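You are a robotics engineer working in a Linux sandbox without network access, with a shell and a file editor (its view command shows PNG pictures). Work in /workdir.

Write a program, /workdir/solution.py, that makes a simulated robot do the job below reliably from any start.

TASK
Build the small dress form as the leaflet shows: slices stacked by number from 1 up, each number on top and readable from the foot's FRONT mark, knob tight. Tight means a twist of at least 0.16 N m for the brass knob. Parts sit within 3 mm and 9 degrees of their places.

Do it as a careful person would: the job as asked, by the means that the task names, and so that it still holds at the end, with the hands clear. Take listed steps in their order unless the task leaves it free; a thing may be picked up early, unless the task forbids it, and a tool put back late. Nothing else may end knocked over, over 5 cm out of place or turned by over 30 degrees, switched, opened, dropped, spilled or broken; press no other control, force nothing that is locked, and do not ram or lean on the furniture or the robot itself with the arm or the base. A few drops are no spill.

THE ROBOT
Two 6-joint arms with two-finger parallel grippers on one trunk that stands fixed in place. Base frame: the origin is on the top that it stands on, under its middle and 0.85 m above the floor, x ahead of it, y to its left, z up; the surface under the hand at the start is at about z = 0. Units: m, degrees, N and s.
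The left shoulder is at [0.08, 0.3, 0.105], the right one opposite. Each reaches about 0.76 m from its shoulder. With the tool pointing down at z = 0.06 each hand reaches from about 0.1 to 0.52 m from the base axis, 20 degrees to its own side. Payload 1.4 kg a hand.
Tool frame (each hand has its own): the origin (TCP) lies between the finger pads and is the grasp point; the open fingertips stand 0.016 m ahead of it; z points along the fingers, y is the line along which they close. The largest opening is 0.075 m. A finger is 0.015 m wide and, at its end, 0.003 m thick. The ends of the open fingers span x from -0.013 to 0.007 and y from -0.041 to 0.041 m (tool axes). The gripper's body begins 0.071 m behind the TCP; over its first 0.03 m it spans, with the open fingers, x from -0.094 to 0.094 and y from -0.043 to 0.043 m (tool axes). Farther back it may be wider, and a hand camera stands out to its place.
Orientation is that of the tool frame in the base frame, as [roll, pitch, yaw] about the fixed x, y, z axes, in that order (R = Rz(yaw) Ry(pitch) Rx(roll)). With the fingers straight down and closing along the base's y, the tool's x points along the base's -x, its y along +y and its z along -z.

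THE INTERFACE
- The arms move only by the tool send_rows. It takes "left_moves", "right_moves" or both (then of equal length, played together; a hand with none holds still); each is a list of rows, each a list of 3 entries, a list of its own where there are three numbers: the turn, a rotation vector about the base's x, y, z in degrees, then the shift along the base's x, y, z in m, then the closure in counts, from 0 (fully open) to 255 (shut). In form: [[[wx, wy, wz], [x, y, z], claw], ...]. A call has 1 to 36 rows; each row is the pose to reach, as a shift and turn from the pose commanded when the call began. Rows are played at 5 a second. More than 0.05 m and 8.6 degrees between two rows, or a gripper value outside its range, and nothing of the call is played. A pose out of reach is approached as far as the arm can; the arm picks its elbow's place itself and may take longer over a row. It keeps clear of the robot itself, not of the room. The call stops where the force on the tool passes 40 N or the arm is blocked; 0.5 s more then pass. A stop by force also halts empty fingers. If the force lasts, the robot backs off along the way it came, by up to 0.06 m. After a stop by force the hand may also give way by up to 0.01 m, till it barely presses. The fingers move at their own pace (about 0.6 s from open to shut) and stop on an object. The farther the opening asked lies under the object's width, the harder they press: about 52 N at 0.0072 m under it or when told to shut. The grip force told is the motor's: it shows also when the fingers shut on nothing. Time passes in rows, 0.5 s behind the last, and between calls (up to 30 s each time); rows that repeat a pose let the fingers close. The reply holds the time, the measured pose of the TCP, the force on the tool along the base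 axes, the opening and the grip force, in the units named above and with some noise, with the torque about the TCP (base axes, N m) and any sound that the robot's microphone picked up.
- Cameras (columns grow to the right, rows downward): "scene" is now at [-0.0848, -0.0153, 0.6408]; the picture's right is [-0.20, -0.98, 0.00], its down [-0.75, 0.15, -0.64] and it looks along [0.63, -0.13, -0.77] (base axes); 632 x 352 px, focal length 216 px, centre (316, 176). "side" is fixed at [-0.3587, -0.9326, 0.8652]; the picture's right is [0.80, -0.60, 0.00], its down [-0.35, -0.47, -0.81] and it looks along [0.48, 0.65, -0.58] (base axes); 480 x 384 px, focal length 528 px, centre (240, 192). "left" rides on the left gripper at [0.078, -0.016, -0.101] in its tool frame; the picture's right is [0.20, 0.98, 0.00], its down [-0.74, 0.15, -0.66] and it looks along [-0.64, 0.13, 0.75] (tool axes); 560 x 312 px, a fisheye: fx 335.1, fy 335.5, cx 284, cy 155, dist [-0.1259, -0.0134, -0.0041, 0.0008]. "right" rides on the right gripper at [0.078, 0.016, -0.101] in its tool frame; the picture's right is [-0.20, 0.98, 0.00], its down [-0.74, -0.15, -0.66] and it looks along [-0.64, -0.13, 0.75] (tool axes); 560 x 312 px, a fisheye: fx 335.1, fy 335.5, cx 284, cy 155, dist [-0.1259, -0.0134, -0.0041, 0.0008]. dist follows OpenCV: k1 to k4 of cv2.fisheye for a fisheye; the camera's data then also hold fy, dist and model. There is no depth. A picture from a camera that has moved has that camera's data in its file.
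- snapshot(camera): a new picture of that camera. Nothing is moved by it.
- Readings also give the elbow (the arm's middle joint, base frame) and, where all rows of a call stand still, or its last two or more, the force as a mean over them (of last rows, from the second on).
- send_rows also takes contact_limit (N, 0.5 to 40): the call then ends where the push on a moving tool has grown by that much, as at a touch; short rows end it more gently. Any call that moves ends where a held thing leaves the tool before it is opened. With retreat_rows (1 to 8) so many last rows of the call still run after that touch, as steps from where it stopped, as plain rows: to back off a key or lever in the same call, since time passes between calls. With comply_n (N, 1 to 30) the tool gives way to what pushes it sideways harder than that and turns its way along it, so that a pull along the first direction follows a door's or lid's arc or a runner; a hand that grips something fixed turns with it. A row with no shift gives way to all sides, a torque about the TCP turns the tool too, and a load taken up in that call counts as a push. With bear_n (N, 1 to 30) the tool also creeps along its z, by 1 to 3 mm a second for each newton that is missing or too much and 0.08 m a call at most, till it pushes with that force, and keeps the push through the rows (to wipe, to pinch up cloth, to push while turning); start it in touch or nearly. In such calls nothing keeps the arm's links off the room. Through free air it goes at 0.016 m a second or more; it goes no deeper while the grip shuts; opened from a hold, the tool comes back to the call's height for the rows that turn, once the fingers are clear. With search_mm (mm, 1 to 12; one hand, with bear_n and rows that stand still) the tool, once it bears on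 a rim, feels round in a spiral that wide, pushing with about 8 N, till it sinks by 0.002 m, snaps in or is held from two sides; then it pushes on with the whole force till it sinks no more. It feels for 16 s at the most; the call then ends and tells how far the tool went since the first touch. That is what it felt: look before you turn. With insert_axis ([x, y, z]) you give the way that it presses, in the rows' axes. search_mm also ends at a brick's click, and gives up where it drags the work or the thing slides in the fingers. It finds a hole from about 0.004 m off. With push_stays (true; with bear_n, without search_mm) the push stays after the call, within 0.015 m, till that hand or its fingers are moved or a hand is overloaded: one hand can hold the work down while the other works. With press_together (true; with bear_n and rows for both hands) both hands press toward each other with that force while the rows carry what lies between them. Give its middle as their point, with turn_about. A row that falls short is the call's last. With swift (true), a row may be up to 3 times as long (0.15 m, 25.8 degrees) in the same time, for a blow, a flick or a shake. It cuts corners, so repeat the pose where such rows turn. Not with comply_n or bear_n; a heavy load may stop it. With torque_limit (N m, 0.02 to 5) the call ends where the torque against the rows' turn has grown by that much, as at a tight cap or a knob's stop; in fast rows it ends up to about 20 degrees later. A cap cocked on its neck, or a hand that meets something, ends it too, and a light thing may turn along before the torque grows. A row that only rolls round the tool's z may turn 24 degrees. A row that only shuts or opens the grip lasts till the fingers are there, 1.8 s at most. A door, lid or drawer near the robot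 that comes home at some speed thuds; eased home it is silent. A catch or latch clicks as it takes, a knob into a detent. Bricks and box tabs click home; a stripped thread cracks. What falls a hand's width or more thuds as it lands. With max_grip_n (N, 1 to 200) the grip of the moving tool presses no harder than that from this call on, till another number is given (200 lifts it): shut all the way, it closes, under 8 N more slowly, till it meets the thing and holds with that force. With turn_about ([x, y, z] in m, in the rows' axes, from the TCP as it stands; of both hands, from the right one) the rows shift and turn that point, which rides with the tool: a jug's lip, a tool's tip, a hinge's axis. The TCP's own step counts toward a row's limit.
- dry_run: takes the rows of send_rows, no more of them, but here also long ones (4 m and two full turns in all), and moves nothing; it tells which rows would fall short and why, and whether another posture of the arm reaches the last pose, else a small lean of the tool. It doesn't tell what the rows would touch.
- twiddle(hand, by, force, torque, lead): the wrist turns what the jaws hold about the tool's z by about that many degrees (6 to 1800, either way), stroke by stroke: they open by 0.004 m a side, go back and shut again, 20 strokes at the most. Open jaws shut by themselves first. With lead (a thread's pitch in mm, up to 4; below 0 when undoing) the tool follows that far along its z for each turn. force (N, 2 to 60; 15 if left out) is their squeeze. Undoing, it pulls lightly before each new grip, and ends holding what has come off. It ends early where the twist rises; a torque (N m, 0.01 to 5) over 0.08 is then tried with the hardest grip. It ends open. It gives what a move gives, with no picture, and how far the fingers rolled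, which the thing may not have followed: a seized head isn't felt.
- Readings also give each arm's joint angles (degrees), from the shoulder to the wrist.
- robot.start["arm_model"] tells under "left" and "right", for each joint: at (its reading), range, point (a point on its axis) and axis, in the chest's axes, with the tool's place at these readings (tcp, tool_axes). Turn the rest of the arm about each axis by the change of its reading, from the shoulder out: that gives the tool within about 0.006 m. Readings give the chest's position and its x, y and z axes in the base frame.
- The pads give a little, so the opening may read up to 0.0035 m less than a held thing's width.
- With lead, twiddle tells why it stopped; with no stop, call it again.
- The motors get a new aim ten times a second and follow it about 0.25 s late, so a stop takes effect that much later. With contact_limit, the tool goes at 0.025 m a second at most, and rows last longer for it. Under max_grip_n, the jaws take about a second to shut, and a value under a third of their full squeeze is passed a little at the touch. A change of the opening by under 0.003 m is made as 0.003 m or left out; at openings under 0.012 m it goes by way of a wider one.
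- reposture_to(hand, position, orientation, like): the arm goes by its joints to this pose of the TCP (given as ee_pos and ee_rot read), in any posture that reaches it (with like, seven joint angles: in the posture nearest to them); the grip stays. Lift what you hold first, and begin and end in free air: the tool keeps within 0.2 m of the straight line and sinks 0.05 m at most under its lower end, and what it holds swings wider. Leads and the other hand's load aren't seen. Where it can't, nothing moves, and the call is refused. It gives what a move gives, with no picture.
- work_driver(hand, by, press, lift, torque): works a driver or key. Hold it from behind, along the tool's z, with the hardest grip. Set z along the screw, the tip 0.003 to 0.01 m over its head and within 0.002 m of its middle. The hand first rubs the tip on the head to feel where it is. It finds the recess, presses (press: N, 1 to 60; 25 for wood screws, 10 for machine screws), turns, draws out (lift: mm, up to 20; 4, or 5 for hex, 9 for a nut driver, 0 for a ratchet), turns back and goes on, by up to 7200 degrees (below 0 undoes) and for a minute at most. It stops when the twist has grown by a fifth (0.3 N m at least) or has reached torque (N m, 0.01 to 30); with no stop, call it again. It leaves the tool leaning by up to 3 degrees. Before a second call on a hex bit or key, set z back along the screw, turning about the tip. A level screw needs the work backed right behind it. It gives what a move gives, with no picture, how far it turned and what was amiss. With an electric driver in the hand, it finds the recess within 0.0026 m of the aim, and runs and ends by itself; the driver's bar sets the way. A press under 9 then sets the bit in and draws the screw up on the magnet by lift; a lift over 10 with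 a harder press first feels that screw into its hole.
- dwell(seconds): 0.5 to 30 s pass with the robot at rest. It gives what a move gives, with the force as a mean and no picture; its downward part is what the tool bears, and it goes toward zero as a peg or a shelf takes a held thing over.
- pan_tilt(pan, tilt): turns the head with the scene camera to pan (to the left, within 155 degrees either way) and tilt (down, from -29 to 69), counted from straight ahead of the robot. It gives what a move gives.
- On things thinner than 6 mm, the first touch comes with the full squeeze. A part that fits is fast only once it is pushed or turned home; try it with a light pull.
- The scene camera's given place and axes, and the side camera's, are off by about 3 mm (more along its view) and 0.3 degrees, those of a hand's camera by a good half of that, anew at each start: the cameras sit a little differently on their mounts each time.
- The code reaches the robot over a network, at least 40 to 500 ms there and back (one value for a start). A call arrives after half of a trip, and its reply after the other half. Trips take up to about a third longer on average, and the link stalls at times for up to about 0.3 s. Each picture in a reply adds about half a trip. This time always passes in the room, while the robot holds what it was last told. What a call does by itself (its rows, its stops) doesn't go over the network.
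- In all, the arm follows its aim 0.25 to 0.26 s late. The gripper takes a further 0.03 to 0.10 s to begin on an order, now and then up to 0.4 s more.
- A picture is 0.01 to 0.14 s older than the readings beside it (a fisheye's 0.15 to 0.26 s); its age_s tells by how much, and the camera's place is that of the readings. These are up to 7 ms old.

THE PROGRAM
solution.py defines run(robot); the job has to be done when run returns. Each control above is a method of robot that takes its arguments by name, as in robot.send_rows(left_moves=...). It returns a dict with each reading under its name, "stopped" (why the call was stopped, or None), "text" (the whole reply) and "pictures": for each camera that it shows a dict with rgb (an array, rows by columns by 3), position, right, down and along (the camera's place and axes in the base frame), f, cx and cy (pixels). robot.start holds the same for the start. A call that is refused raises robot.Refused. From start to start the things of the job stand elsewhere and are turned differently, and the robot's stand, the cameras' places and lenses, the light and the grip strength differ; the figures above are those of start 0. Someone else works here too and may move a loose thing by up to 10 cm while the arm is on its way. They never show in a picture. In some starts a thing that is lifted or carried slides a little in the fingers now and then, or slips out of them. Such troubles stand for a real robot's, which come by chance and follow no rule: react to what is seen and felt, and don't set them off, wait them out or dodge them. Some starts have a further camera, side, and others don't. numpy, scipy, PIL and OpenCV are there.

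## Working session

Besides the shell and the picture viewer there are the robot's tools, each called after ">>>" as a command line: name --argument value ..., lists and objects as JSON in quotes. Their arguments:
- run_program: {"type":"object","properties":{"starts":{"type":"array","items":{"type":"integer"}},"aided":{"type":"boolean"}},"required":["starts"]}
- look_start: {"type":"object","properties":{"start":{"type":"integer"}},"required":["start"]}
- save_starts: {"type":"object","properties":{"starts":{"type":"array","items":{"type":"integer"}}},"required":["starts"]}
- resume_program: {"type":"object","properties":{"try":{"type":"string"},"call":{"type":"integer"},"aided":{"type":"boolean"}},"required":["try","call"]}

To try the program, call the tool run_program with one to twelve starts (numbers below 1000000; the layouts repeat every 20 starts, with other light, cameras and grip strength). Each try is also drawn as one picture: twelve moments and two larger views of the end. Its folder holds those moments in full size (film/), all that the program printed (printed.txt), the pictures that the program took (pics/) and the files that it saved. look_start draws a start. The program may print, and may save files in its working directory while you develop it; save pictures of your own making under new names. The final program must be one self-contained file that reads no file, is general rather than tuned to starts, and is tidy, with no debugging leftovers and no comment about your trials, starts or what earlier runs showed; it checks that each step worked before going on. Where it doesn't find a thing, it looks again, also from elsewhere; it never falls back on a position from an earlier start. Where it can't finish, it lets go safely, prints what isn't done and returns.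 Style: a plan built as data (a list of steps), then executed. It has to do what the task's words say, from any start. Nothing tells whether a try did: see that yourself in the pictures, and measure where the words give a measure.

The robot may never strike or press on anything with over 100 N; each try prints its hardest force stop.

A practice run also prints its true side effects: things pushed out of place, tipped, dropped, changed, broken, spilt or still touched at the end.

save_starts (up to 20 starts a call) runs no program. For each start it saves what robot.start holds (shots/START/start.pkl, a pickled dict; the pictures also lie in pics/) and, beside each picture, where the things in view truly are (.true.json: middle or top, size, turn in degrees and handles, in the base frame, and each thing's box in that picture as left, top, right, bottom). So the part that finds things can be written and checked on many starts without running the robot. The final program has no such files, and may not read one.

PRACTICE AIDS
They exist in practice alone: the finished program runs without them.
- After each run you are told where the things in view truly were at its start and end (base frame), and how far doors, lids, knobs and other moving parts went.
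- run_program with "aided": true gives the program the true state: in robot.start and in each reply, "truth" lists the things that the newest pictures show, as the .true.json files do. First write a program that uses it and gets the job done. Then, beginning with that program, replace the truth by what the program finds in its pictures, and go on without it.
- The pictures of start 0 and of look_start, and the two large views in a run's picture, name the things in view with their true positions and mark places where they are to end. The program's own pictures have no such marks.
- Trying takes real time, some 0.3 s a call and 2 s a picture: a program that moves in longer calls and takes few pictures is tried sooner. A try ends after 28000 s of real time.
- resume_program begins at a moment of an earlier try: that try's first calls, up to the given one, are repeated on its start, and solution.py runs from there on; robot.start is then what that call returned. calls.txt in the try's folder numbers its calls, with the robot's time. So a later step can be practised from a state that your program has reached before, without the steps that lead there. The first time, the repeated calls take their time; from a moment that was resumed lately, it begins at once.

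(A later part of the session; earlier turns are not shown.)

```bash
cd /workdir; cat src/10_geometry.py src/20_arm.py
```

```text
import copy

import cv2
import numpy as np
from scipy import sparse
from scipy.sparse.csgraph import connected_components
from scipy.spatial.transform import Rotation

UP = np.array([0.0, 0.0, 1.0])


# ---------------------------------------------------------------- geometry

def skew(v):
    """Cross-product matrices of one or many vectors."""
    k = np.zeros(np.shape(v)[:-1] + (3, 3))
    k[..., 0, 1], k[..., 0, 2], k[..., 1, 2] = -v[..., 2], v[..., 1], -v[..., 0]
    return k - np.swapaxes(k, -1, -2)


def turn(vector):
    """Rotation matrices of one or many rotation vectors in radians."""
    return Rotation.from_rotvec(vector).as_matrix()


def rotvec(matrix):
    return Rotation.from_matrix(matrix).as_rotvec()


def yawed(degrees):
    return turn(np.radians(degrees)[..., None] * UP)


def yaw_of(matrix):
    return np.degrees(np.arctan2(matrix[..., 1, 0], matrix[..., 0, 0]))


def wrap(degrees, period=360.0):
    return (degrees + period / 2) % period - period / 2


def tool(heading, lean):
    """Tool axes for fingers that lean from straight down toward a heading and close level."""
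    return yawed(heading) @ turn(np.radians(lean)[..., None] * [0, -1, 0]) @ np.diag([-1.0, 1.0, -1.0])


def ahead(heading):
    return yawed(heading)[..., 0]


def combinations(*values):
    """One flat array for each list of values, together running through all their combinations."""
    return [a.ravel().astype(float) for a in np.meshgrid(*values, indexing="ij")]


def unit(v):
    return v / np.linalg.norm(v, axis=-1, keepdims=True)


class View:
    """A picture with its lens and the camera's place (p) and axes (columns of R)."""

    def __init__(self, picture):
        self.rgb = picture["rgb"]
        self.p = np.array(picture["position"], float)
        axes = np.array([picture["right"], picture["down"], picture["along"]]).T
        self.R = Rotation.from_matrix(axes).as_matrix()
        self.f = np.array([picture["f"], picture.get("fy", picture["f"])])
        self.centre = np.array([picture["cx"], picture["cy"]])
        self.dist = np.array(picture["dist"]) if picture.get("model") == "fisheye" else None
        self.free = np.ones(self.rgb.shape[:2], np.uint8)

    def sample(self, pixels):
        """Colours at a two-dimensional array of pixel places."""
        return cv2.remap(self.rgb, pixels.astype(np.float32), None, cv2.INTER_LINEAR).astype(np.float32)

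    def hide(self, corners):
        """Mask what lies behind a convex body."""
        outline = cv2.convexHull(self.project(np.linspace(corners[:, None], corners[None], 5).reshape(-1, 3)).astype(np.int32))
        cv2.fillConvexPoly(self.free, outline, 0)
        cv2.polylines(self.free, [outline], True, 0, 9)

    def sees(self, points):
        """Which points lie in the picture and are not masked."""
        column, row = np.moveaxis(np.round(self.project(points)).astype(int), -1, 0)
        height, width = self.free.shape
        inside = (column > 3) & (column < width - 4) & (row > 3) & (row < height - 4)
        return inside & (self.free[row * inside, column * inside] > 0)

    def quality(self, points):
        """From 0 to 1, how steeply and closely points are seen."""
        way = self.p - points
        return self.sees(points) * unit(way)[..., 2] ** 3 * np.minimum(1, 0.2 / np.linalg.norm(way, axis=-1))

    def bend(self, angle):
        if self.dist is None:
            return np.tan(np.minimum(angle, 1.5))
        return angle * np.polyval(np.r_[self.dist[::-1], 1.0], angle * angle)

    def project(self, points):
        local = (points - self.p) @ self.R
        side = np.maximum(np.hypot(local[..., 0], local[..., 1]), 1e-12)
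        angle = np.minimum(np.arctan2(side, local[..., 2]), 1.35)
        return local[..., :2] * (self.bend(angle) / side)[..., None] * self.f + self.centre

    def rays(self, pixels):
        """Unit rays through pixels, in the camera's own axes."""
        flat = (pixels - self.centre) / self.f
        radius = np.maximum(np.hypot(flat[..., 0], flat[..., 1]), 1e-12)
        angles = np.linspace(0, 1.35, 2000)
        angle = np.interp(radius, self.bend(angles), angles)
        return np.concatenate([flat * (np.sin(angle) / radius)[..., None], np.cos(angle)[..., None]], -1)


# ---------------------------------------------------------------- the arms

JOINTS = [0, 1, 3, 4, 5, 6]
FRICTION = np.array([0.48, 1.05, 1.05, 1.15, 1.0, 0.85])      # degrees that a joint trails its aim
PLAY = np.array([0.17, 0.057, 0.017, 0.02, 0.11, 0.074])      # degrees that a link trails its motor
SAG = np.array([0.0, 0.05, 0.08, 0.15, 0.45, 0.0])            # degrees per N m of weight
DROOP = np.array([0.0, 0.16, 0.27, 0.0, 0.0, 0.0])            # degrees that a motor rests off its aim
STIFFNESS = np.radians([80.0, 80.0, 80.0, 10.0, 10.0, 10.0])  # N m per degree
ROCKING = np.array([1, -1, 1, -1, 1, 1]) * FRICTION
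OPEN = 0.075
LINK = 0.048

# What calibration finds: joint offsets (degrees), the camera's shift (mm) and turn (degrees) on its
# mount, and the arm's shift (mm) and tilt (degrees) on the trunk; usual values and their spread.
ERROR_MEAN = np.r_[np.zeros(15), 0.1, -1.1]
ERROR_SPREAD = np.array([0.4] + [2.0] * 5 + [1.5] * 3 + [0.2] * 3 + [20.0] * 3 + [0.2] * 2)

# Balls (x, y, z, radius) that cover the hand, in tool axes; a finger's y counts from its pad.
FINGER = np.array([[0, 2, 10, 6], [-3, 4, -3, 8], [-6, 6, -18, 11], [-20, 6, -22, 10], [-8, 10, -38, 14],
                   [-32, 10, -40, 14], [-10, 14, -58, 17], [-42, 14, -58, 17], [-75, 14, -60, 16]]) * 1e-3
PALM = np.array([[-15, -22, -82, 23], [-15, 22, -82, 23], [-72, -22, -84, 23], [-72, 22, -84, 23],
                 [-44, 0, -110, 34], [-44, 0, -145, 34], [-44, 0, -180, 34],
                 [15, 8, -120, 14], [50, 13, -117, 14], [88, 18, -112, 18]]) * 1e-3

# Corners of what the hand hides from its own camera.
FINGER_HULL = np.array([[6, 0, 16], [6, 3, 16], [-7, 0, 16], [-7, 3, 16], [7, 0, -60], [7, 29, -52], [7, 29, -62],
                        [-55, 0, -43], [-60, 24, -48], [-80, 0, -60], [-90, 24, -60]]) * 1e-3
PALM_HULL = np.array([[x, y, z] for x in (8, -90) for y in (-50, 50) for z in (-66, -95)]) * 1e-3


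class Trouble(Exception):
    """A step did not work."""


class Chain:
    """Kinematics of six joints, given by their axes at the angles zero."""

    def __init__(self, zero, points, axes, tcp, tool_axes):
        self.zero, self.points, self.axes, self.tcp, self.tool_axes = zero, points, axes, tcp, tool_axes

    def corrected(self, errors):
        tilt = turn(np.radians([errors[15], errors[16], 0]))
        shift = self.points[0] - tilt @ self.points[0] + errors[12:15] * 1e-3
        return Chain(self.zero - errors[:6], self.points @ tilt.T + shift, self.axes @ tilt.T,
                     tilt @ self.tcp + shift, tilt @ self.tool_axes)

    def frames(self, q):
        """Tool pose, joint axes and points on them, for one set of joint angles or many."""
        angles, k = np.radians(q - self.zero)[..., None, None], skew(self.axes)
        steps = np.eye(3) + np.sin(angles) * k + (1 - np.cos(angles)) * (k @ k)
        R, t, axes, points = np.eye(3), np.zeros(np.shape(q)[:-1] + (3,)), [], []
        for i, (axis, point) in enumerate(zip(self.axes, self.points)):
            points.append(R @ point + t)
            R = R @ steps[..., i, :, :]
            axes.append(R @ axis)
            t = points[-1] - R @ point
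        return R @ self.tcp + t, R @ self.tool_axes, np.stack(axes, -2), np.stack(points, -2)

    def forward(self, q):
        return self.frames(q)[:2]

    def azimuth(self, p):
        return np.degrees(np.arctan2(p[..., 1] - self.points[0, 1], p[..., 0] - self.points[0, 0]))

    def solve(self, p, R, q=None):
        """Joint angles of one or many tool poses; not a number where there are none."""
        if q is None:
            q = np.zeros(p.shape[:-1] + (6,)) + [0, 5, 90, 55, 90, 0]
            q[..., 0] = self.azimuth(p - 0.17 * R[..., 2]) * np.sign(self.axes[0, 2])
            q[..., 5] = yaw_of(R @ self.forward(q)[1].swapaxes(-1, -2)) * np.sign(self.axes[5, 2])
        for _ in range(16):
            at, turned, axes, points = self.frames(q)
            error = np.concatenate([p - at, 0.2 * rotvec(R @ turned.swapaxes(-1, -2))], -1)
            solved = np.abs(error).max(-1, keepdims=True) < 2e-6
            if solved.all():
                break
            rates = np.concatenate([np.cross(axes, at[..., None, :] - points), 0.2 * axes], -1)
            step = np.linalg.solve(rates @ rates.swapaxes(-1, -2) + 1e-6 * np.eye(6), rates @ error[..., None])[..., 0]
            q = q + np.degrees(step / np.maximum(1, np.abs(step).max(-1, keepdims=True) / 0.45))
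        return np.where(solved, q, np.nan)


class Arm:
    """One arm: its calibration, and moves given as true poses of the tool."""

    trim = np.zeros(6)      # degrees added to the joints' aims, by which they fell short nearby

    def __init__(self, bot, name):
        self.bot, self.name = bot, name
        model, chest = bot.reading["arm_model"][name], np.array(bot.reading["chest position"])
        self.model = Chain(np.array(model["at"])[JOINTS], np.array(model["point"])[JOINTS] + chest,
                           unit(np.array(model["axis"])[JOINTS]), np.array(model["tcp"]) + chest,
                           Rotation.from_matrix(np.array(model["tool_axes"]).T).as_matrix())
        self.limits = np.array(model["range"])[JOINTS]
        self.range = self.limits[:, 0] + [5, 5, 5, 5, 25, 5], self.limits[:, 1] - [5, 5, 5, 5, 25, 5]
        self.side = np.sign(self.model.points[0, 1])
        p, R = self.read_pose()
        camera = View(bot.reading["pictures"][name])
        self.mount = R.T @ (camera.p - p), R.T @ camera.R
        self.claw, self.load = 0, 0.0
        self.held = self.origin = self.way_out = None
        self.rest()
        self.anchor = self.aim, p
        self.correct(ERROR_MEAN)
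        self.eye = self.placed(camera, self.aim, OPEN)

    def rest(self):
        """Take the place where the arm stands as the one commanded."""
        self.command = self.motors()
        self.aim = self.joints()

    def correct(self, errors):
        self.errors, self.true = errors, self.model.corrected(errors)

    def room(self, q):
        """Degrees left to the nearest joint limit."""
        return np.nan_to_num(np.minimum(q - self.limits[:, 0], self.limits[:, 1] - q), nan=-90).min(-1)

    def balls(self, qs, width):
        """Middles and radii of balls that cover the hand, what it holds and the arm, at many joint angles."""
        p, R, axes, points = self.true.frames(qs)
        finger = FINGER + [0, width / 2, 0, 0]
        hand = np.vstack([finger, finger * [1, -1, 1, 1], PALM * [1, -self.side, 1, 1]])
        if self.held is not None:
            hand = np.vstack([hand, self.held.balls()])
        links = np.concatenate([[points[:, 4] - 0.02 * axes[:, 4]], np.linspace(points[:, 2], points[:, 3], 6),
                                [0.8 * points[:, 2] + 0.2 * points[:, 1]]]).swapaxes(0, 1)
        return (np.concatenate([p[:, None] + hand[:, :3] @ R.swapaxes(1, 2), links], 1),
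                np.r_[hand[:, 3], np.full(links.shape[1], LINK)])

    def weight(self, q):
        """Torque of the arm's own weight about each joint."""
        p, R, axes, points = self.model.frames(q)
        masses = [(1, 1.3, (points[1] + points[2]) / 2), (2, 0.9, (points[2] + points[3]) / 2),
                  (3, 0.45, points[4]), (5, 0.9, p - R @ [0.044, 0, 0.1])]
        return sum((np.arange(6) <= joint) * (axes * np.cross(centre - points, -9.81 * mass * UP)).sum(1)
                   for joint, mass, centre in masses)

    def effort(self, q, force, at=(0, 0, 0)):
        """Degrees to add to the joints' aims so that a point of the tool exerts a force."""
        p, R, axes, points = self.true.frames(q)
        return np.cross(axes, p + R @ at - points) @ force / STIFFNESS

    def read_pose(self):
        reading = self.bot.reading
        return (np.array(reading[self.name + "_ee_pos"]),
                Rotation.from_euler("xyz", reading[self.name + "_ee_rot"], degrees=True).as_matrix())

    def motors(self):
        rough = np.array(self.bot.reading[self.name + "_joint angles"])[JOINTS]
        fine = self.model.solve(*self.read_pose(), rough)
        return fine if np.abs(fine - rough).max() < 0.6 else rough

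    def joints(self):
        """Joint angles behind the gears."""
        q = self.motors()
        return q + SAG * self.weight(q) - PLAY * np.clip((self.command - q) / FRICTION, -1, 1)

    def pose(self):
        return self.true.forward(self.joints())

    def hold(self, thing):
        """Take a thing, placed in the base frame, as riding with the tool from now on."""
        p, R = self.pose()
        self.held = thing.moved(-R.T @ p, R.T)
        return self.held

    def holding(self, p, R):
        """The tool's pose that gives the held thing a pose."""
        axes = R @ self.held.R.T
        return p - axes @ self.held.p, axes

    def carried(self):
        """The held thing, placed in the base frame."""
        return self.held.moved(*self.pose())

    def width(self):
        return self.bot.reading[self.name + "_gripper_width"]

    def camera(self, q, errors):
        p, R = self.model.corrected(errors).forward(q)
        return p + R @ (self.mount[0] + errors[6:9] * 1e-3), R @ turn(np.radians(errors[9:12])) @ self.mount[1]

    def rows(self, a, b):
        """Motor angles from a to b in steps that one row can make."""
        (p0, R0), (p1, R1) = self.model.forward(a), self.model.forward(b)
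        if np.linalg.norm(p1 - p0) < 0.048 and np.degrees(np.linalg.norm(rotvec(R1 @ R0.T))) < 8.4:
            return [b]
        return self.rows(a, (a + b) / 2) + self.rows((a + b) / 2, b)

    def send(self, commands, **options):
        """Play motor angles as rows; False if the robot stopped short."""
        commands = np.clip(commands, self.limits[:, 0] + 0.3, self.limits[:, 1] - 0.3)
        rows = [q for a, b in zip([self.command, *commands], commands) for q in self.rows(a, b)]
        for batch in np.array_split(rows, (len(rows) + 35) // 36):
            p0, R0 = self.model.forward(self.command)
            moves = [[np.degrees(rotvec(R @ R0.T)).tolist(), (p - p0).tolist(), self.claw]
                     for p, R in map(self.model.forward, batch)]
            reply = self.bot.call("send_rows", **{self.name + "_moves": moves}, **options)
            self.command = batch[-1]
            if reply["stopped"] or any("out of reach" in key for key in reply):
                for arm in self.bot.arms:
                    arm.rest()
                return False
        return True

    def play(self, aims, extras, **options):
        """Run through joint aims, each with an extra in degrees, bearing the load in the hand."""
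        commands = [q - DROOP - SAG * self.weight(q) + self.effort(q, self.load * UP) + self.trim + extra
                    for q, extra in zip(aims, extras)]
        if not self.send(commands, **options):
            raise Trouble("the %s arm was stopped" % self.name)
        self.aim = aims[-1]

    def line(self, p, R, step, start=None):
        """Joint aims along a straight line of the tool, step metres a row."""
        q = self.aim if start is None else start
        p0, R0 = self.true.forward(q)
        spin = rotvec(R @ R0.T)
        count = int(max(np.linalg.norm(p - p0) / step, np.linalg.norm(spin) * 0.22 / step)) + 1
        aims = []
        for share in np.arange(1, count + 1) / count:
            q = self.true.solve(p0 + (p - p0) * share, turn(spin * share) @ R0, q)
            if self.room(q) < 0:
                raise Trouble("the %s hand cannot reach" % self.name)
            aims.append(q)
        return aims

    def follow(self, aims, settle=False, **options):
        """Run through aims, leading each joint by its friction; settle rocks the friction out at the end."""
        lead, extras, last = np.zeros(6), [], self.aim
        for q in aims:
            lead = np.clip(lead + (q - last) * 6, -FRICTION, FRICTION)
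            extras.append(lead)
            last = q
        settling = rocking([*np.linspace(1.3, 0.55, 18), 0]) if settle else []
        extras += [0.85 * lead, 0.7 * lead] + settling
        self.play(list(aims) + [last] * (len(extras) - len(aims)), extras, **options)
        for _ in range(2):
            if settle and 0.0014 < self.gap() < 0.008:
                note("   trim", (self.pose()[0] - self.true.forward(last)[0]) * 1e3)
                self.trim = self.trim + 0.8 * (last - self.joints())
                self.play([last] * len(settling), settling)

    def gap(self):
        """How far the tool is from where it should be."""
        return np.linalg.norm(self.pose()[0] - self.true.forward(self.aim)[0])

    def move(self, p, R, step=0.03, settle=False):
        self.follow(self.line(p, R, step), settle)

    def bear(self, aims, force=(0, 0, 0), at=(0, 0, 0), linger=3):
        """Run through aims, rocking the joints, while a point of the tool exerts a force."""
        aims = list(aims) + [aims[-1]] * (linger + 1)
        extras = rocking([1.0] * (len(aims) - 1) + [0])
        self.play(aims, [self.effort(q, force, at) + extra for q, extra in zip(aims, extras)])

    def wring(self, torque):
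        """Exert a torque about the vertical without a force; gives how much of it the work resists."""
        q = self.joints()
        p, _, axes, points = self.true.frames(q)
        extra = axes @ UP * torque / STIFFNESS
        self.play([q] * 14, [min(i / 4, 1) * extra + rock for i, rock in enumerate(rocking([1.0] * 13 + [0]))])
        rates = np.c_[np.cross(axes, p - points), axes]
        return np.linalg.solve(rates, STIFFNESS * (q + extra - self.joints()))[5]

    def lower(self, pose, levels, lag):
        """Lower the hand through levels until it lags so far behind; gives the level that it got to."""
        for level in levels:
            p, R = pose(level)
            self.bear(self.line(p, R, max(np.linalg.norm(p - self.pose()[0]) / 8, 0.001)))
            behind = (self.pose()[0] - p)[2]
            note("   lower %.1f behind %.1f" % (level * 1e3, behind * 1e3), (self.pose()[0] - p)[:2] * 1e3)
            if behind > lag:
                break
        return level + behind

    def grip(self, width, rows=3, **options):
        """Open or shut the fingers where the hand is."""
        self.claw = int(round(255 * (1 - min(width, OPEN) / OPEN)))
        self.send([self.command] * rows, **options)
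        return self.width()

    def look(self):
        view = View(self.bot.call("snapshot", camera=self.name)["pictures"][self.name])
        return self.placed(view, self.joints(), self.width())

    def placed(self, view, q, width):
        """A view of this hand's camera with its calibrated place and the fingers masked."""
        view.joints, (view.p, view.R) = q, self.camera(q, self.errors)
        p, R = self.true.forward(q)
        finger = FINGER_HULL + [0, width / 2, 0]
        for corners in (finger, finger * [1, -1, 1], PALM_HULL):
            view.hide(p + corners @ R.T)
        return view

    def mask(self, view):
        """Mask the nearer finger in a view of another camera."""
        p, R = self.pose()
        view.hide(p + (FINGER_HULL + [0, self.width() / 2, 0]) * [1, np.sign((view.p - p) @ R[:, 1]), 1] @ R.T)


def rocking(sizes):
    """Extras that rock every joint to and fro by so many times its friction."""
    return [(-1) ** (i // 2) * size * ROCKING for i, size in enumerate(sizes)]


class Bot:
    """The robot with its latest readings."""

    def __init__(self, robot):
        self.robot, self.reading = robot, robot.start
        self.arms = self.left, self.right = Arm(self, "left"), Arm(self, "right")

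    def call(self, control, **arguments):
        reply = getattr(self.robot, control)(**arguments)
        if "left_ee_pos" in reply:
            self.reading = reply
        return reply
```

```bash
cd /workdir; cat src/30_calibration.py src/40_fitting.py
```

```text
# ---------------------------------------------------------------- calibration

POSE_SPREAD = np.r_[[0.0004] * 3, np.radians([0.08] * 3)]     # how well a camera follows the kinematics
ANCHOR_SPREAD = 0.0007                                        # how well the first reading tells the tool's place


def feature_tracks(views):
    """Features seen in three or more views, as arrays of view number, track number and ray."""
    sift, rays, marks = cv2.SIFT_create(1000, contrastThreshold=0.012), [], []
    for view in views:
        free = cv2.erode(view.free * (cv2.blur(view.rgb.max(2), (15, 15)) > 12), np.ones((5, 5)))
        keys, described = sift.detectAndCompute(cv2.cvtColor(view.rgb, cv2.COLOR_RGB2GRAY), free)
        rays.append(view.rays(np.array([key.pt for key in keys]) - 0.25))
        marks.append(np.sqrt(described / described.sum(1, keepdims=True)))
    first = np.cumsum([0] + [len(r) for r in rays])
    links = []
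    for i, j in zip(*np.triu_indices(len(views), 1)):
        alike = marks[i] @ marks[j].T
        best = alike.argmax(1)
        gaps = np.sqrt(np.maximum(1 - np.partition(alike, -2, axis=1)[:, -2:], 0))
        a = np.flatnonzero((gaps[:, 1] < 0.75 * gaps[:, 0]) & (alike.argmax(0)[best] == np.arange(len(best))))
        across = unit(np.cross(views[j].p - views[i].p, rays[i][a] @ views[i].R.T))
        a = a[np.abs((across * (rays[j][best[a]] @ views[j].R.T)).sum(1)) < 0.15]
        if len(a) < 15:
            continue
        flat = [ray[:, :2] / ray[:, 2:] for ray in (rays[i][a], rays[j][best[a]])]
        agree = cv2.findEssentialMat(*flat, np.eye(3), cv2.USAC_ACCURATE, 0.999, 0.003)[1]
        if agree is not None and agree.sum() >= max(14, 0.4 * len(a)):
            links.append(np.c_[first[i] + a, first[j] + best[a]][agree[:, 0] > 0])
    links = np.vstack(links)
    graph = sparse.coo_matrix((np.ones(len(links)), links.T), shape=(first[-1], first[-1]))
    track = connected_components(graph, directed=False)[1]
    seen_in = np.repeat(np.arange(len(views)), np.diff(first))
    size = np.bincount(track)
    distinct = np.bincount(np.unique(np.c_[track, seen_in], axis=0)[:, 0])
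    keep = ((size >= 3) & (size == distinct))[track]
    return seen_in[keep], np.unique(track[keep], return_inverse=True)[1], np.vstack(rays)[keep]


def summed(index, values):
    total = np.zeros((index.max() + 1,) + values.shape[1:])
    np.add.at(total, index, values)
    return total


def kinematic_terms(arm, views, errors):
    """How far views, first reading and errors are from what is expected, in spreads, view by view."""
    gaps = []
    for view in views:
        p, R = arm.camera(view.joints, errors)
        gaps.append(np.r_[view.p - p, rotvec(view.R @ R.T)] / POSE_SPREAD)
    anchor = arm.model.corrected(errors).forward(arm.anchor[0])[0] - arm.anchor[1] + [0.0005, 0, 0.0005]
    return np.r_[np.ravel(gaps), anchor / ANCHOR_SPREAD, (errors - ERROR_MEAN) / ERROR_SPREAD]


def calibrate(arm, views):
    """Fit the arm's errors and the views' poses to the features in them, by bundle adjustment."""
    seen, track, ray = feature_tracks(views)
    n, errors = len(views), arm.errors
    p, R = np.array([view.p for view in views]), np.array([view.R for view in views])
    way = np.einsum("nij,nj->ni", R[seen], ray)
    off_ray = 1.001 * np.eye(3) - way[:, :, None] * way[:, None, :]
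    points = np.linalg.solve(summed(track, off_ray), summed(track, off_ray @ (p[seen] + 0.6 * way)[..., None]))[..., 0]
    first = unit(np.cross(ray, [0, 1.0, 0]))
    across = np.stack([first, np.cross(ray, first)], 1) * views[0].f[0]
    for step in range(32):
        distance = np.linalg.norm(points[track] - p[seen], axis=1)
        way = (points[track] - p[seen]) / distance[:, None]
        basis = across @ R[seen].transpose(0, 2, 1)
        miss = np.einsum("nij,nj->ni", basis, way)
        ahead = np.einsum("nij,nj,ni->n", R[seen], ray, way) > 0
        blur = max(0.5, 20 * 0.8 ** step)
        weight = ahead / (0.64 * (blur ** 2 + (miss ** 2).sum(1)))
        by_point = basis @ (np.eye(3) - way[:, :, None] * way[:, None, :]) / distance[:, None, None]
        by_camera = np.concatenate([-by_point, basis @ skew(way)], 2)
        point_t, camera_t = (d.transpose(0, 2, 1) * weight[:, None, None] for d in (by_point, by_camera))
        point_h, point_g = summed(track, point_t @ by_point), summed(track, point_t @ miss[..., None])
        point_h += np.eye(3) * (3 / ((points - p.mean(0)) ** 2).sum(1))[:, None, None]
        inverse = np.linalg.inv(point_h)
        mixed = np.zeros((len(points), n, 6, 3))
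        mixed[track, seen] = camera_t @ by_point
        mixed = mixed.reshape(len(points), 6 * n, 3)
        reduced = mixed @ inverse

        gaps = kinematic_terms(arm, views, errors)
        if step % 8 == 0:
            by_error = [kinematic_terms(arm, views, errors + 0.01 * e) - gaps for e in np.eye(len(errors))]
            slope = np.c_[np.eye(len(gaps), 6 * n) / np.tile(POSE_SPREAD, n), 100 * np.transpose(by_error)]
        trust = np.ones(len(gaps))
        trust[:6 * n] = np.repeat(1 / np.sqrt(1 + (gaps[:6 * n].reshape(n, 6) ** 2).mean(1) / 2), 6)
        h, g = slope.T @ (trust[:, None] * slope), slope.T @ (trust * gaps)
        h[:6 * n, :6 * n] -= np.tensordot(reduced, mixed, ([0, 2], [0, 2]))
        g[:6 * n] -= (reduced @ point_g).sum(0)[:, 0]
        for i in range(n):
            own, mine = slice(6 * i, 6 * i + 6), seen == i
            h[own, own] += (camera_t[mine] @ by_camera[mine]).sum(0)
            g[own] += (camera_t[mine] @ miss[mine, :, None]).sum(0)[:, 0]
        change = -np.linalg.solve(h, g)
        points = points - (inverse @ (point_g + (change[:6 * n] @ mixed)[..., None]))[..., 0]
        errors, change = errors + change[6 * n:], change[:6 * n].reshape(n, 6)
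        p, R = p + change[:, :3], Rotation.from_rotvec(change[:, 3:]).as_matrix() @ R
        for view, place, axes in zip(views, p, R):
            view.p, view.R = place, axes
    arm.correct(errors)
    return np.linalg.inv(h)[6 * n:, 6 * n:], np.sum(np.linalg.norm(miss, axis=1) < 1)




# ---------------------------------------------------------------- shapes, and fitting them to edges

HOLE = 0.0125
STUD = 0.0145
QUARTERS = yawed(np.arange(4) * 90.0)

# How far a fit may shift (m) and turn (radians) a thing about the base's axes.
UPRIGHT = [0.01, 0.01, 0.004, 0, 0, 0.2]
ANY_WAY = [0.01, 0.01, 0.01, 0.15, 0.15, 0.2]


def rim(length, width, centre, eye):
    """Points on a level ellipse, its directions there, and how far the wall under them faces the eye."""
    angle = np.linspace(0, 2 * np.pi, 40, endpoint=False)
    points = np.c_[length * np.cos(angle), width * np.sin(angle), 0 * angle] / 2 + centre
    along = unit(np.c_[-length * np.sin(angle), width * np.cos(angle), 0 * angle])
    return points, along, (np.cross(along, UP) * unit(eye - points)).sum(1)


def flanks(points, facing, depths):
    """The two upright edges under a rim at which its wall turns away from the eye."""
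    turning = np.flatnonzero((facing > 0) != np.roll(facing > 0, 1))
    turning -= np.abs(facing[turning - 1]) < np.abs(facing[turning])
    lines = (points[turning, None] - np.array(depths)[:, None] * UP).reshape(-1, 3)
    return lines, np.tile(UP, (len(lines), 1)), np.full(len(lines), facing.max() > 0.5)


class Thing:
    """An oval or round disc with a square hole. p is the middle of the hole's top, x the long axis.

    The disc's own middle lies bulge along y from the hole and its top boss under the hole's; mark is
    where its lettering is.
    """

    def __init__(self, name, size, bulge=0.0, boss=0.0, mark=None, weight=0.2):
        self.name, self.size, self.bulge, self.boss, self.mark = name, np.array(size), bulge, boss, mark
        self.weight = weight
        self.p, self.R = np.zeros(3), np.eye(3)

    def at(self, p, R):
        other = copy.copy(self)
        other.p, other.R = p, R
        return other

    def moved(self, p, R):
        """A copy turned by R and then shifted by p."""
        return self.at(p + R @ self.p, R @ self.R)

    def changed(self, step):
        return self.at(self.p + step[:3], turn(step[3:]) @ self.R)

    def middle(self):
        return self.p + self.R @ [0, self.bulge, -self.boss - self.size[2] / 2]

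    def bottom(self):
        return self.p - self.R[:, 2] * (self.boss + self.size[2])

    def round(self):
        return self.size[0] == self.size[1]

    def period(self):
        """The least turn about its axis after which the thing is the same again."""
        return 90.0 if self.round() else 360.0 if self.mark else 180.0

    def tilt(self):
        return np.degrees(np.arccos(min(self.R[2, 2], 1)))

    def gape(self):
        """How wide the fingers open around the thing."""
        return min(self.size[1] + 0.018 + self.size[2] * np.sin(np.radians(self.tilt())) / 2, OPEN)

    def balls(self):
        """Balls (x, y, z, radius) in a row that cover the thing."""
        length, width, height = self.size
        row = np.linspace(-1, 1, 3)[:, None] * self.R[:, 0] * (length - width) / 2
        return np.c_[self.middle() + row, np.full(3, width / 2)]

    def posts(self):
        """Upright cylinders (x, y, radius, top) that cover the thing."""
        balls = self.balls()
        return np.c_[balls[:, [0, 1, 3]], np.full(len(balls), self.p[2] - self.boss)]

    def edges(self, eye):
        """Groups of points on edges, the edges' directions and which of them show, in the thing's axes."""
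        points, along, facing = rim(*self.size[:2], [0, self.bulge, -self.boss], eye)
        return Hole.edges(self, eye) + [(points, along, (facing > 0.15) | (unit(eye)[2] > 0.06)),
                                        (points - self.size[2] * UP, along, facing > 0.15),
                                        flanks(points, facing, np.arange(0.002, self.size[2] - 0.001, 0.001))]

    def outline(self, eye):
        points, ways, shown = map(np.concatenate, zip(*self.edges((eye - self.p) @ self.R)))
        return self.p + points @ self.R.T, ways @ self.R.T, shown


class Hole(Thing):
    """The mouth of a square hole alone."""

    def edges(self, eye):
        side = np.c_[np.full(4, 0.5), np.linspace(-0.3, 0.3, 4), np.zeros(4)] * HOLE
        return [(side @ quarter.T, np.tile(quarter[:, 1], (4, 1)), np.full(4, unit(eye)[2] > 0.2))
                for quarter in QUARTERS]


class Knob(Thing):
    """A fluted drum with a narrower flat top, on a narrower hub."""

    def edges(self, eye):
        top, along, _ = rim(0.024, 0.024, 0, eye)
        drum, _, facing = rim(0.029, 0.029, 0, eye)
        hub, _, hub_facing = rim(0.0195, 0.0195, -0.0235 * UP, eye)
        edges = [(top, along, np.full(len(top), eye[2] > 0)), (drum - 0.003 * UP, along, np.abs(facing + 0.05) < 0.2),
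                 (drum - 0.016 * UP, along, facing > 0.15), flanks(drum, facing, np.arange(0.005, 0.016, 0.001))]
        if unit(eye)[2] < 0.4:
            edges += [(hub, along, hub_facing > 0.15), flanks(hub, hub_facing, np.arange(-0.005, 0, 0.0005))]
        return edges


class Spine(Thing):
    """The square rod. p is the middle of its shoulder, on which the stud stands; bare is how much of it
    shows, and parts are what it carries, placed in its own axes."""

    bare, parts = 0.2, ()

    def balls(self):
        return np.c_[self.p + np.linspace(STUD, -self.size[2], 14)[:, None] * self.R[:, 2], np.full(14, 0.012)]

    def posts(self):
        return np.array([[self.p[0], self.p[1], 0.01, self.p[2] + STUD]])

    def edges(self, eye):
        down = np.arange(0.004, self.bare, 0.004)[:, None] * -UP
        rod = [(corner + down, np.tile(UP, (len(down), 1)), np.full(len(down), (corner * (eye - corner) > 0).sum() == 1))
               for corner in QUARTERS @ (self.size * [0.5, 0.5, 0])]
        tip, along, facing = rim(0.0055, 0.0055, STUD * UP, eye)
        stud = [flanks(tip, facing, np.arange(0.001, 0.013, 0.001)), (tip, along, facing < -0.93)]
        side = np.c_[np.full(6, 0.5), np.linspace(-0.35, 0.35, 6), np.full(6, -1.0)] * self.size
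        end = [(side @ quarter.T, np.tile(quarter[:, 1], (6, 1)), np.full(6, self.bare > 0.25 and unit(eye) @ quarter[:, 0] > 0.2))
               for quarter in QUARTERS]
        return rod + stud + end + [part.outline(eye) for part in self.parts[-2:]]


class Pile(Thing):
    """Parts that lie on each other, on one upright axis and turned alike."""

    def __init__(self, parts):
        super().__init__("pile", parts[-1].size)
        self.p, self.R = parts[-1].p, parts[-1].R
        self.parts = [part.at((part.p[2] - self.p[2]) * UP, np.eye(3)) for part in parts]

    def edges(self, eye):
        return [part.outline(eye) for part in self.parts]


def edge_near(view, pixels, normals, reach):
    """Offset along each normal of the clearest edge within reach pixels, and its contrast."""
    offsets = np.arange(-reach - 1.5, reach + 1.6, 0.5)
    lines = pixels[:, None] + offsets[:, None] * normals[:, None]
    aside = normals[:, None, ::-1] * [1, -1]
    profile = sum(view.sample(lines + shift * aside) for shift in (-1, 0, 1)) / 3
    contrast = np.linalg.norm(profile[:, 4:] - profile[:, :-4], axis=2)
    offsets = offsets[2:-2]
    peak = (contrast[:, 1:-1] >= contrast[:, :-2]) & (contrast[:, 1:-1] >= contrast[:, 2:])
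    best = (peak * np.sqrt(contrast[:, 1:-1]) * np.exp(-0.5 * (offsets[1:-1] / reach) ** 2)).argmax(1) + 1
    before, at, after = (contrast[np.arange(len(best)), best + i] for i in (-1, 0, 1))
    fine = 0.25 * (after - before) / np.maximum(2 * at - before - after, 1e-6)
    return offsets[best] + np.clip(fine, -0.25, 0.25), at * peak.any(1)


def compare(thing, views, reach):
    """For each point of a thing's outline in the views: the pixels to the nearest edge, that edge's
    contrast, and by how many pixels the point follows each shift and turn of the thing."""
    rows = [np.zeros((0, 8))]
    for view in views:
        points, ways, shown = thing.outline(view.p)
        shown &= view.sees(points)
        if shown.sum() >= 8:
            points, ways = points[shown], ways[shown]
            pixels = view.project(points)
            rates = (view.project(points[:, None] + 1e-5 * np.eye(3)) - pixels[:, None]) / 1e-5
            normals = unit(np.einsum("ni,nij->nj", ways, rates))[:, ::-1] * [1, -1]
            by_shift = np.einsum("nij,nj->ni", rates, normals)
            rows.append(np.c_[(*edge_near(view, pixels, normals, reach), by_shift, np.cross(points - thing.p, by_shift))])
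    rows = np.vstack(rows)
    return rows[:, 0], rows[:, 1], rows[:, 2:]


def fit(thing, views, spread, reaches=(6, 4, 3, 2, 2)):
    """A copy of a thing moved onto its edges in the views, with the share of its outline that they support."""
    spread, total = np.maximum(spread, 1e-7), np.zeros(6)
    for reach in reaches:
        miss, contrast, slope = compare(thing.changed(total), views, reach)
        step = np.zeros(6)
        for scale in reach * np.array([1, 0.5, 0.3, 0.2]):
            weight = np.minimum(contrast / 25, 1) / (1 + ((miss - slope @ step) / scale) ** 2) / 0.5 ** 2
            step = np.linalg.solve(slope.T @ (weight[:, None] * slope) + np.diag(spread ** -2),
                                   slope.T @ (weight * miss) - total / spread ** 2)
        total += step
    fitted = thing.changed(total)
    fitted.support = np.sum((np.abs(miss - slope @ step) < 0.9) & (contrast > 8)) / max(len(miss), 14)
    return fitted


def locate(thing, view, spread, asides=range(-8, 9, 2), ups=(-3, 0, 3)):
    """The best fit in one view of a thing that may be so many millimetres to the side or higher."""
    across = unit(np.cross(thing.p - view.p, UP))
    starts = [thing.changed(np.r_[aside * across + up * UP, 0, 0, 0] / 1e3) for aside, up in zip(*combinations(asides, ups))]
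    scale = (np.abs(asides).max() * np.array([1, 1, 0]) + np.abs(ups).max() * UP + 2) / 1e3
    return max((fit(start, [view], spread, (4, 3, 2, 2)) for start in starts),
               key=lambda guess: guess.support - 0.1 * np.sum(((guess.p - thing.p) / scale) ** 2))


def triangulated(views, point, offsets):
    """An offset near a point, from what each view tells of it across its line of sight."""
    across = np.array([np.eye(3) - np.outer(ray, ray) for ray in unit(point - np.array([view.p for view in views]))])
    return np.linalg.solve(across.sum(0) + 1e-3 * np.eye(3), np.einsum("nij,nj->i", across, offsets))
```

```bash
cd /workdir; cat src/45_finding.py src/50_planning.py
```

```text
# ---------------------------------------------------------------- finding the parts

# Length, width and bulge of the slices in mm, from number 1 up.
SLICES = [(90, 58, 1), (87, 56, 2), (82, 54, 2), (75, 50, 1), (69, 46, 0), (62, 42, 0), (65, 49, -1),
          (72, 53, -2), (78, 58, -4), (80, 54, -2), (86, 48, 0), (94, 42, 1), (68, 34, 1)]
FOOT = Thing("foot", [0.156, 0.116, 0.018], boss=0.018, mark=[0, -0.038])
SPINE = Spine("spine", [0.012, 0.012, 0.253], weight=1.4)
KNOB = Knob("knob", [0.029, 0.029, 0.0235], weight=0.9)
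STACK = [Thing("column", [0.032, 0.032, 0.030]), Thing("hem", [0.096, 0.059, 0.009]),
         *[Thing("slice %d" % (i + 1), [length / 1e3, width / 1e3, 0.012], bulge / 1e3, mark=[0.017, 0])
           for i, (length, width, bulge) in enumerate(SLICES)],
         Thing("neck", [0.026, 0.026, 0.020]), Thing("cap", [0.033, 0.033, 0.009])]
MAT = 0.008
PITCH = 0.002


def level_grid(low, high, pitch, z):
    xs, ys = (np.arange(a, b, pitch) for a, b in zip(low, high))
    return np.stack(np.broadcast_arrays(xs[:, None], ys, z), -1)


def mosaic(views, points):
    """Logarithms of the colours on a grid of points, from the views that see them best; and where any does."""
    total, weights = 0, 1e-9
    for view in views:
        weight = view.quality(points)[..., None] ** 2
        total = total + weight * np.log(view.sample(view.project(points)) + 8)
        weights = weights + weight
    return (total / weights).astype(np.float32), cv2.erode(weights[..., 0], np.ones((13, 13))) > 1e-4


def ring_mean(image, inner, outer):
    radius = np.hypot(*np.mgrid[-8:9, -8:9]) * PITCH
    ring = (radius >= inner) & (radius <= outer)
    return cv2.filter2D(image, -1, ring / ring.sum())


def peaks(scores, grids, least, most):
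    """The points of level grids at which the scores peak, the highest first."""
    scores, grids = np.array(scores), np.array(grids)
    best = scores.max(0)
    i, j = np.nonzero((best == cv2.dilate(best, np.ones((9, 9)))) & (best > least))
    return grids[scores.argmax(0)[i, j], i, j][np.argsort(-best[i, j])[:most]]


def spots(views, low, high):
    """Places that look like a hole, dark in an even ring, and places that look like brass."""
    grids, holes, brass = [level_grid(low, high, PITCH, z) for z in np.arange(0.01, 0.06, 0.009)], [], []
    for grid in grids:
        colour, seen = mosaic(views, grid)
        grey = colour.mean(2)
        around = ring_mean(grey, 0.0095, 0.012)
        uneven = np.sqrt(np.maximum(ring_mean(grey ** 2, 0.0095, 0.012) - around ** 2, 0))
        holes.append(seen * (around - uneven - ring_mean(grey, 0, 0.005)))
        brass.append(seen * ring_mean(colour @ np.float32([-0.5, 1.5, -1]), 0, 0.014))
    return peaks(holes, grids, 0.3, 45), peaks(brass[1:3], grids[1:3], 0.4, 3)


def best_views(views, point, count=8):
    quality = np.array([view.quality(point[None])[0] for view in views])
    return [views[i] for i in np.argsort(-quality)[:count] if quality[i] > 0]


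def lettering(thing, views):
    """How much the brightness varies where the thing's lettering should be."""
    patch = level_grid(np.subtract(thing.mark, 0.007), np.add(thing.mark, 0.007), 0.001, -thing.boss)
    return mosaic(views, thing.p + patch @ thing.R.T)[0].mean(2).std()


def readable(thing, views):
    """A thing, turned end for end if its lettering is on the other side."""
    ways = [thing, thing.at(thing.p, thing.R @ QUARTERS[2])]
    return max(ways, key=lambda way: lettering(way, views)) if thing.mark else thing


def support_of(thing, views):
    miss, contrast, _ = compare(thing, views, 3)
    return np.sum(np.exp(-0.25 * miss ** 2) * (contrast > 8)) / max(len(miss), 14)


def parts_around(hole, views):
    """The parts whose outlines best go with a hole, fitted."""
    axes = (yawed(yaw_of(hole.R)) if hole.tilt() < 9 else hole.R) @ QUARTERS
    guesses = [part.at(hole.p, R) for part in [FOOT] + STACK for R in axes[:4 if part.bulge else 2]]
    guesses = [guess for guess in guesses if -0.008 < guess.bottom()[2] < 0.03 and (guess.round() or guess.tilt() < 20)]
    guesses.sort(key=lambda guess: -support_of(guess, views[:4]))
    spread = UPRIGHT if hole.tilt() < 4 else ANY_WAY
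    return [fit(readable(guess, views), views, spread, (4, 3, 2, 2)) for guess in guesses[:4]]


def recognise(views, low, high):
    """The parts with a hole, and the knob, that the views show between two corners, by name."""
    holes, brass = spots(views, low, high)
    fits = []
    for spot in holes:
        near = best_views(views, spot)
        hole = max((fit(Hole("hole", [HOLE] * 3).at(spot, yawed(yaw)), near, ANY_WAY) for yaw in (0.0, 30.0, 60.0)),
                   key=lambda hole: hole.support)
        if hole.support > 0.4:
            fits += parts_around(hole, near)
    for spot in brass:
        fits += [fit(KNOB.at(spot * [1, 1, 0] + z * UP, np.eye(3)), best_views(views, spot), UPRIGHT, (8, 6, 4, 3, 2, 2))
                 for z in (0.024, 0.032)]
    found = {}
    for part in sorted(fits, key=lambda part: -part.support):
        taken = any(np.linalg.norm(part.p - other.p) < 0.015 for other in found.values())
        if part.support > 0.5 and part.name not in found and not taken:
            found[part.name] = part
    return found


def find_spine(views, low, high):
    """The spine standing between two corners: even between two upright edges, from wherever it is seen."""
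    grid, total, weights = level_grid(low, high, 0.003, 0.0), 0, 12
    axis = grid[..., None, :] + np.linspace(0.06, 0.16, 6)[:, None] * UP
    for view in views:
        across = unit(np.cross(axis - view.p, UP))
        colours = [view.sample(view.project(axis + aside * across).reshape(len(grid), -1, 2)).reshape(axis.shape)
                   for aside in (-0.011, -0.0035, 0.0035, 0.011)]
        left, within, right = np.sqrt(np.linalg.norm(np.diff(colours, axis=0), axis=-1))
        seen = view.sees(axis)
        total, weights = total + (seen * (np.minimum(left, right) - within)).sum(2), weights + seen.sum(2)
    guesses = [SPINE.at(spot + (MAT + SPINE.size[2]) * UP, yawed(yaw))
               for spot in peaks([total / weights], [grid], 0, 4) for yaw in (0.0, 30.0, 60.0)]
    fits = [fit(guess, views, [0.005, 0.005, 0, 0.005, 0.005, 0.2]) for guess in guesses]
    return max((spine for spine in fits if spine.support > 0.65), key=lambda spine: spine.support, default=None)


# ---------------------------------------------------------------- free paths

EFFORT = np.array([1.0, 1.0, 1.0, 0.6, 0.6, 0.4])       # how much a degree of each joint counts on a path
BODY = [[0.0, 0.0, 0.05, 0.7], [0.06, 0.3, 0.075, 0.18], [0.06, -0.3, 0.075, 0.18]]     # neck and shoulders, as posts
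BENCH = np.array([[-0.15, -0.47], [0.52, 0.49]])        # corners of the work area; things may stand around it
HEADROOM = 0.42                                         # above this, the arms may leave the work area
FLOOR = 0.035                                           # paths stay above whatever lies on the bench
CORNERS = [[0.43, y, 0.12, 0.3] for y in (-0.48, 0.48)]  # left alone until they have been looked at


class Space:
    """What the arms keep clear of: the bench, the things on it, the surroundings and each other."""

    def __init__(self, bot):
        self.bot, self.things, self.unknown = bot, {}, CORNERS
        self.chance = np.random.default_rng(0)

    def other(self, arm):
        return self.bot.right if arm is self.bot.left else self.bot.left

    def gaps(self, points, but=()):
        """From each point to the nearest thing or to the surroundings."""
        posts = np.vstack(BODY + self.unknown + [thing.posts() for name, thing in self.things.items() if name not in but])
        aside = np.linalg.norm(points[..., None, :2] - posts[:, :2], axis=-1) - posts[:, 2]
        above = points[..., None, 2] - posts[:, 3]
        to_posts = np.where((aside > 0) & (above > 0), np.hypot(aside, above), np.maximum(aside, above)).min(-1)
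        inside = np.minimum(points[..., :2] - BENCH[0], BENCH[1] - points[..., :2]).min(-1)
        return np.minimum(to_posts, np.maximum(inside + 0.02, points[..., 2] - HEADROOM))

    def clearance(self, arm, qs, width=None, but=(), floor=FLOOR):
        """The least gap at each set of joint angles."""
        centres, radii = arm.balls(np.atleast_2d(qs), arm.width() if width is None else width)
        other = self.other(arm)
        theirs, their_radii = other.balls(other.aim[None], other.width())
        to_other = (np.linalg.norm(centres[:, :, None] - theirs[0], axis=3) - their_radii).min(2) - 0.02
        return (np.min([self.gaps(centres, but), to_other, centres[..., 2] - floor], 0) - radii).min(1)

    def room_at(self, arm, p, R, **how):
        """Joint angles and clearances of many tool poses; minus one for those out of reach."""
        qs, gaps = arm.true.solve(p, R), np.full(len(p), -1.0)
        reached = arm.room(qs) > 4
        if reached.any():
            gaps[reached] = self.clearance(arm, qs[reached], **how)
        return qs, gaps

    def route(self, arm, goal, margin):
        """A free path to joint angles, from two random trees that grow toward each other; None if they do not meet."""
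        ends = np.array([arm.aim, goal])
        at_ends = self.clearance(arm, ends) - 0.003

        def toward(a, b):
            """The free part of a straight path, and whether that is all of it."""
            qs = np.linspace(a, b, int(np.abs((b - a) * EFFORT).max() / 2) + 2)
            away = np.linalg.norm((qs[:, None] - ends) * EFFORT, axis=2)
            free = self.clearance(arm, qs) > np.minimum(margin, (at_ends + 0.0006 * away).min(1))
            return qs[:None if free.all() else max(free.argmin(), 1)], free.all()

        def grow(tree, target):
            path = min(tree, key=lambda path: np.linalg.norm((path[-1] - target) * EFFORT))
            qs, arrived = toward(path[-1], target)
            tree.append(np.vstack([path, qs[1:]]))
            return arrived

        trees, target = [[ends[:1]], [ends[1:]]], goal
        for attempt in range(300):
            first, second = trees[attempt % 2], trees[1 - attempt % 2]
            grow(first, target)
            if grow(second, first[-1][-1]):
                break
            target = ends[0] + self.chance.uniform(-0.2, 1.2) * (goal - ends[0])
            target = np.clip(target + self.chance.normal(size=6) * self.chance.uniform(5, 35), *arm.range)
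        else:
            return None
        path = np.vstack([trees[0][-1], trees[1][-1][::-1]])
        for _ in range(40 * (attempt > 0)):
            a, b = np.sort(self.chance.integers(len(path), size=2))
            qs, arrived = toward(path[a], path[b])
            path = np.vstack([path[:a], qs, path[b + 1:]]) if arrived else path
        return path

    def travel(self, arm, goal, settle=False):
        arm.trim = np.zeros(6)
        for margin in (0.025, 0.014):
            path = self.route(arm, goal, margin)
            if path is not None:
                return arm.follow([*path[2:-1:2], goal], settle)
        note("stuck", arm.aim, goal, self.clearance(arm, np.array([arm.aim, goal])))
        raise Trouble("no free path for the %s arm" % arm.name)

    def reach(self, arm, p, R, settle=False):
        q = arm.true.solve(p, R)
        if arm.room(q) < 1:
            raise Trouble("the %s hand cannot reach" % arm.name)
        self.travel(arm, q, settle)

    def park(self, arm):
        p, R = np.array([0.27, 0.3 * arm.side, 0.17]), tool(0.0, 10.0)
        if np.linalg.norm(arm.pose()[0] - p) > 0.03:
            self.reach(arm, p, R)

    def peer(self, arm, point, heading, leans):
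        """A close view of a point, from as near to a heading as the hand has room."""
        swing, lean, far = combinations([0, 10, -10, 20, -20, 30, -30, 45, -45, 90, -90, 180], leans, [0.075, 0.1, 0.13])
        R = tool(heading + swing, lean)
        qs, gaps = self.room_at(arm, point + 0.02 * R[..., 0] - far[:, None] * R[..., 2], R)
        self.travel(arm, qs[np.argmax(np.minimum(gaps, 0.015))])
        return arm.look()

    def vantages(self, arm, points, count):
        """Postures from which the camera sees the points steeply, closely and from all sides."""
        eye, need, chosen = copy.copy(arm.eye), np.ones(len(points)), []
        for sector in np.linspace(-1, 1, count) * min(100, 18 * count):
            targets = points[self.chance.choice(len(points), 300, p=need / need.sum())]
            swing, lean, roll, far = self.chance.uniform([-35, -30, -0.3, 0.16], [35, 20, 0.3, 0.28], (300, 4)).T
            R = tool(arm.true.azimuth(targets) + sector + swing, lean) @ turn(roll[:, None] * [1, 0, 0])
            p = targets - R @ arm.mount[0] - far[:, None] * (R @ unit(np.array([-0.4, 0, 1])))
            qs, gaps = self.room_at(arm, p, R)
            options = []
            for q in qs[gaps > 0.03][:40]:
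                eye.p, eye.R = arm.camera(q, arm.errors)
                options.append((eye.quality(points), q))
            if options:
                quality, q = max(options, key=lambda option: option[0] @ need)
                need = need * (1 - 0.7 * quality)
                chosen.append(q)
        return chosen
```

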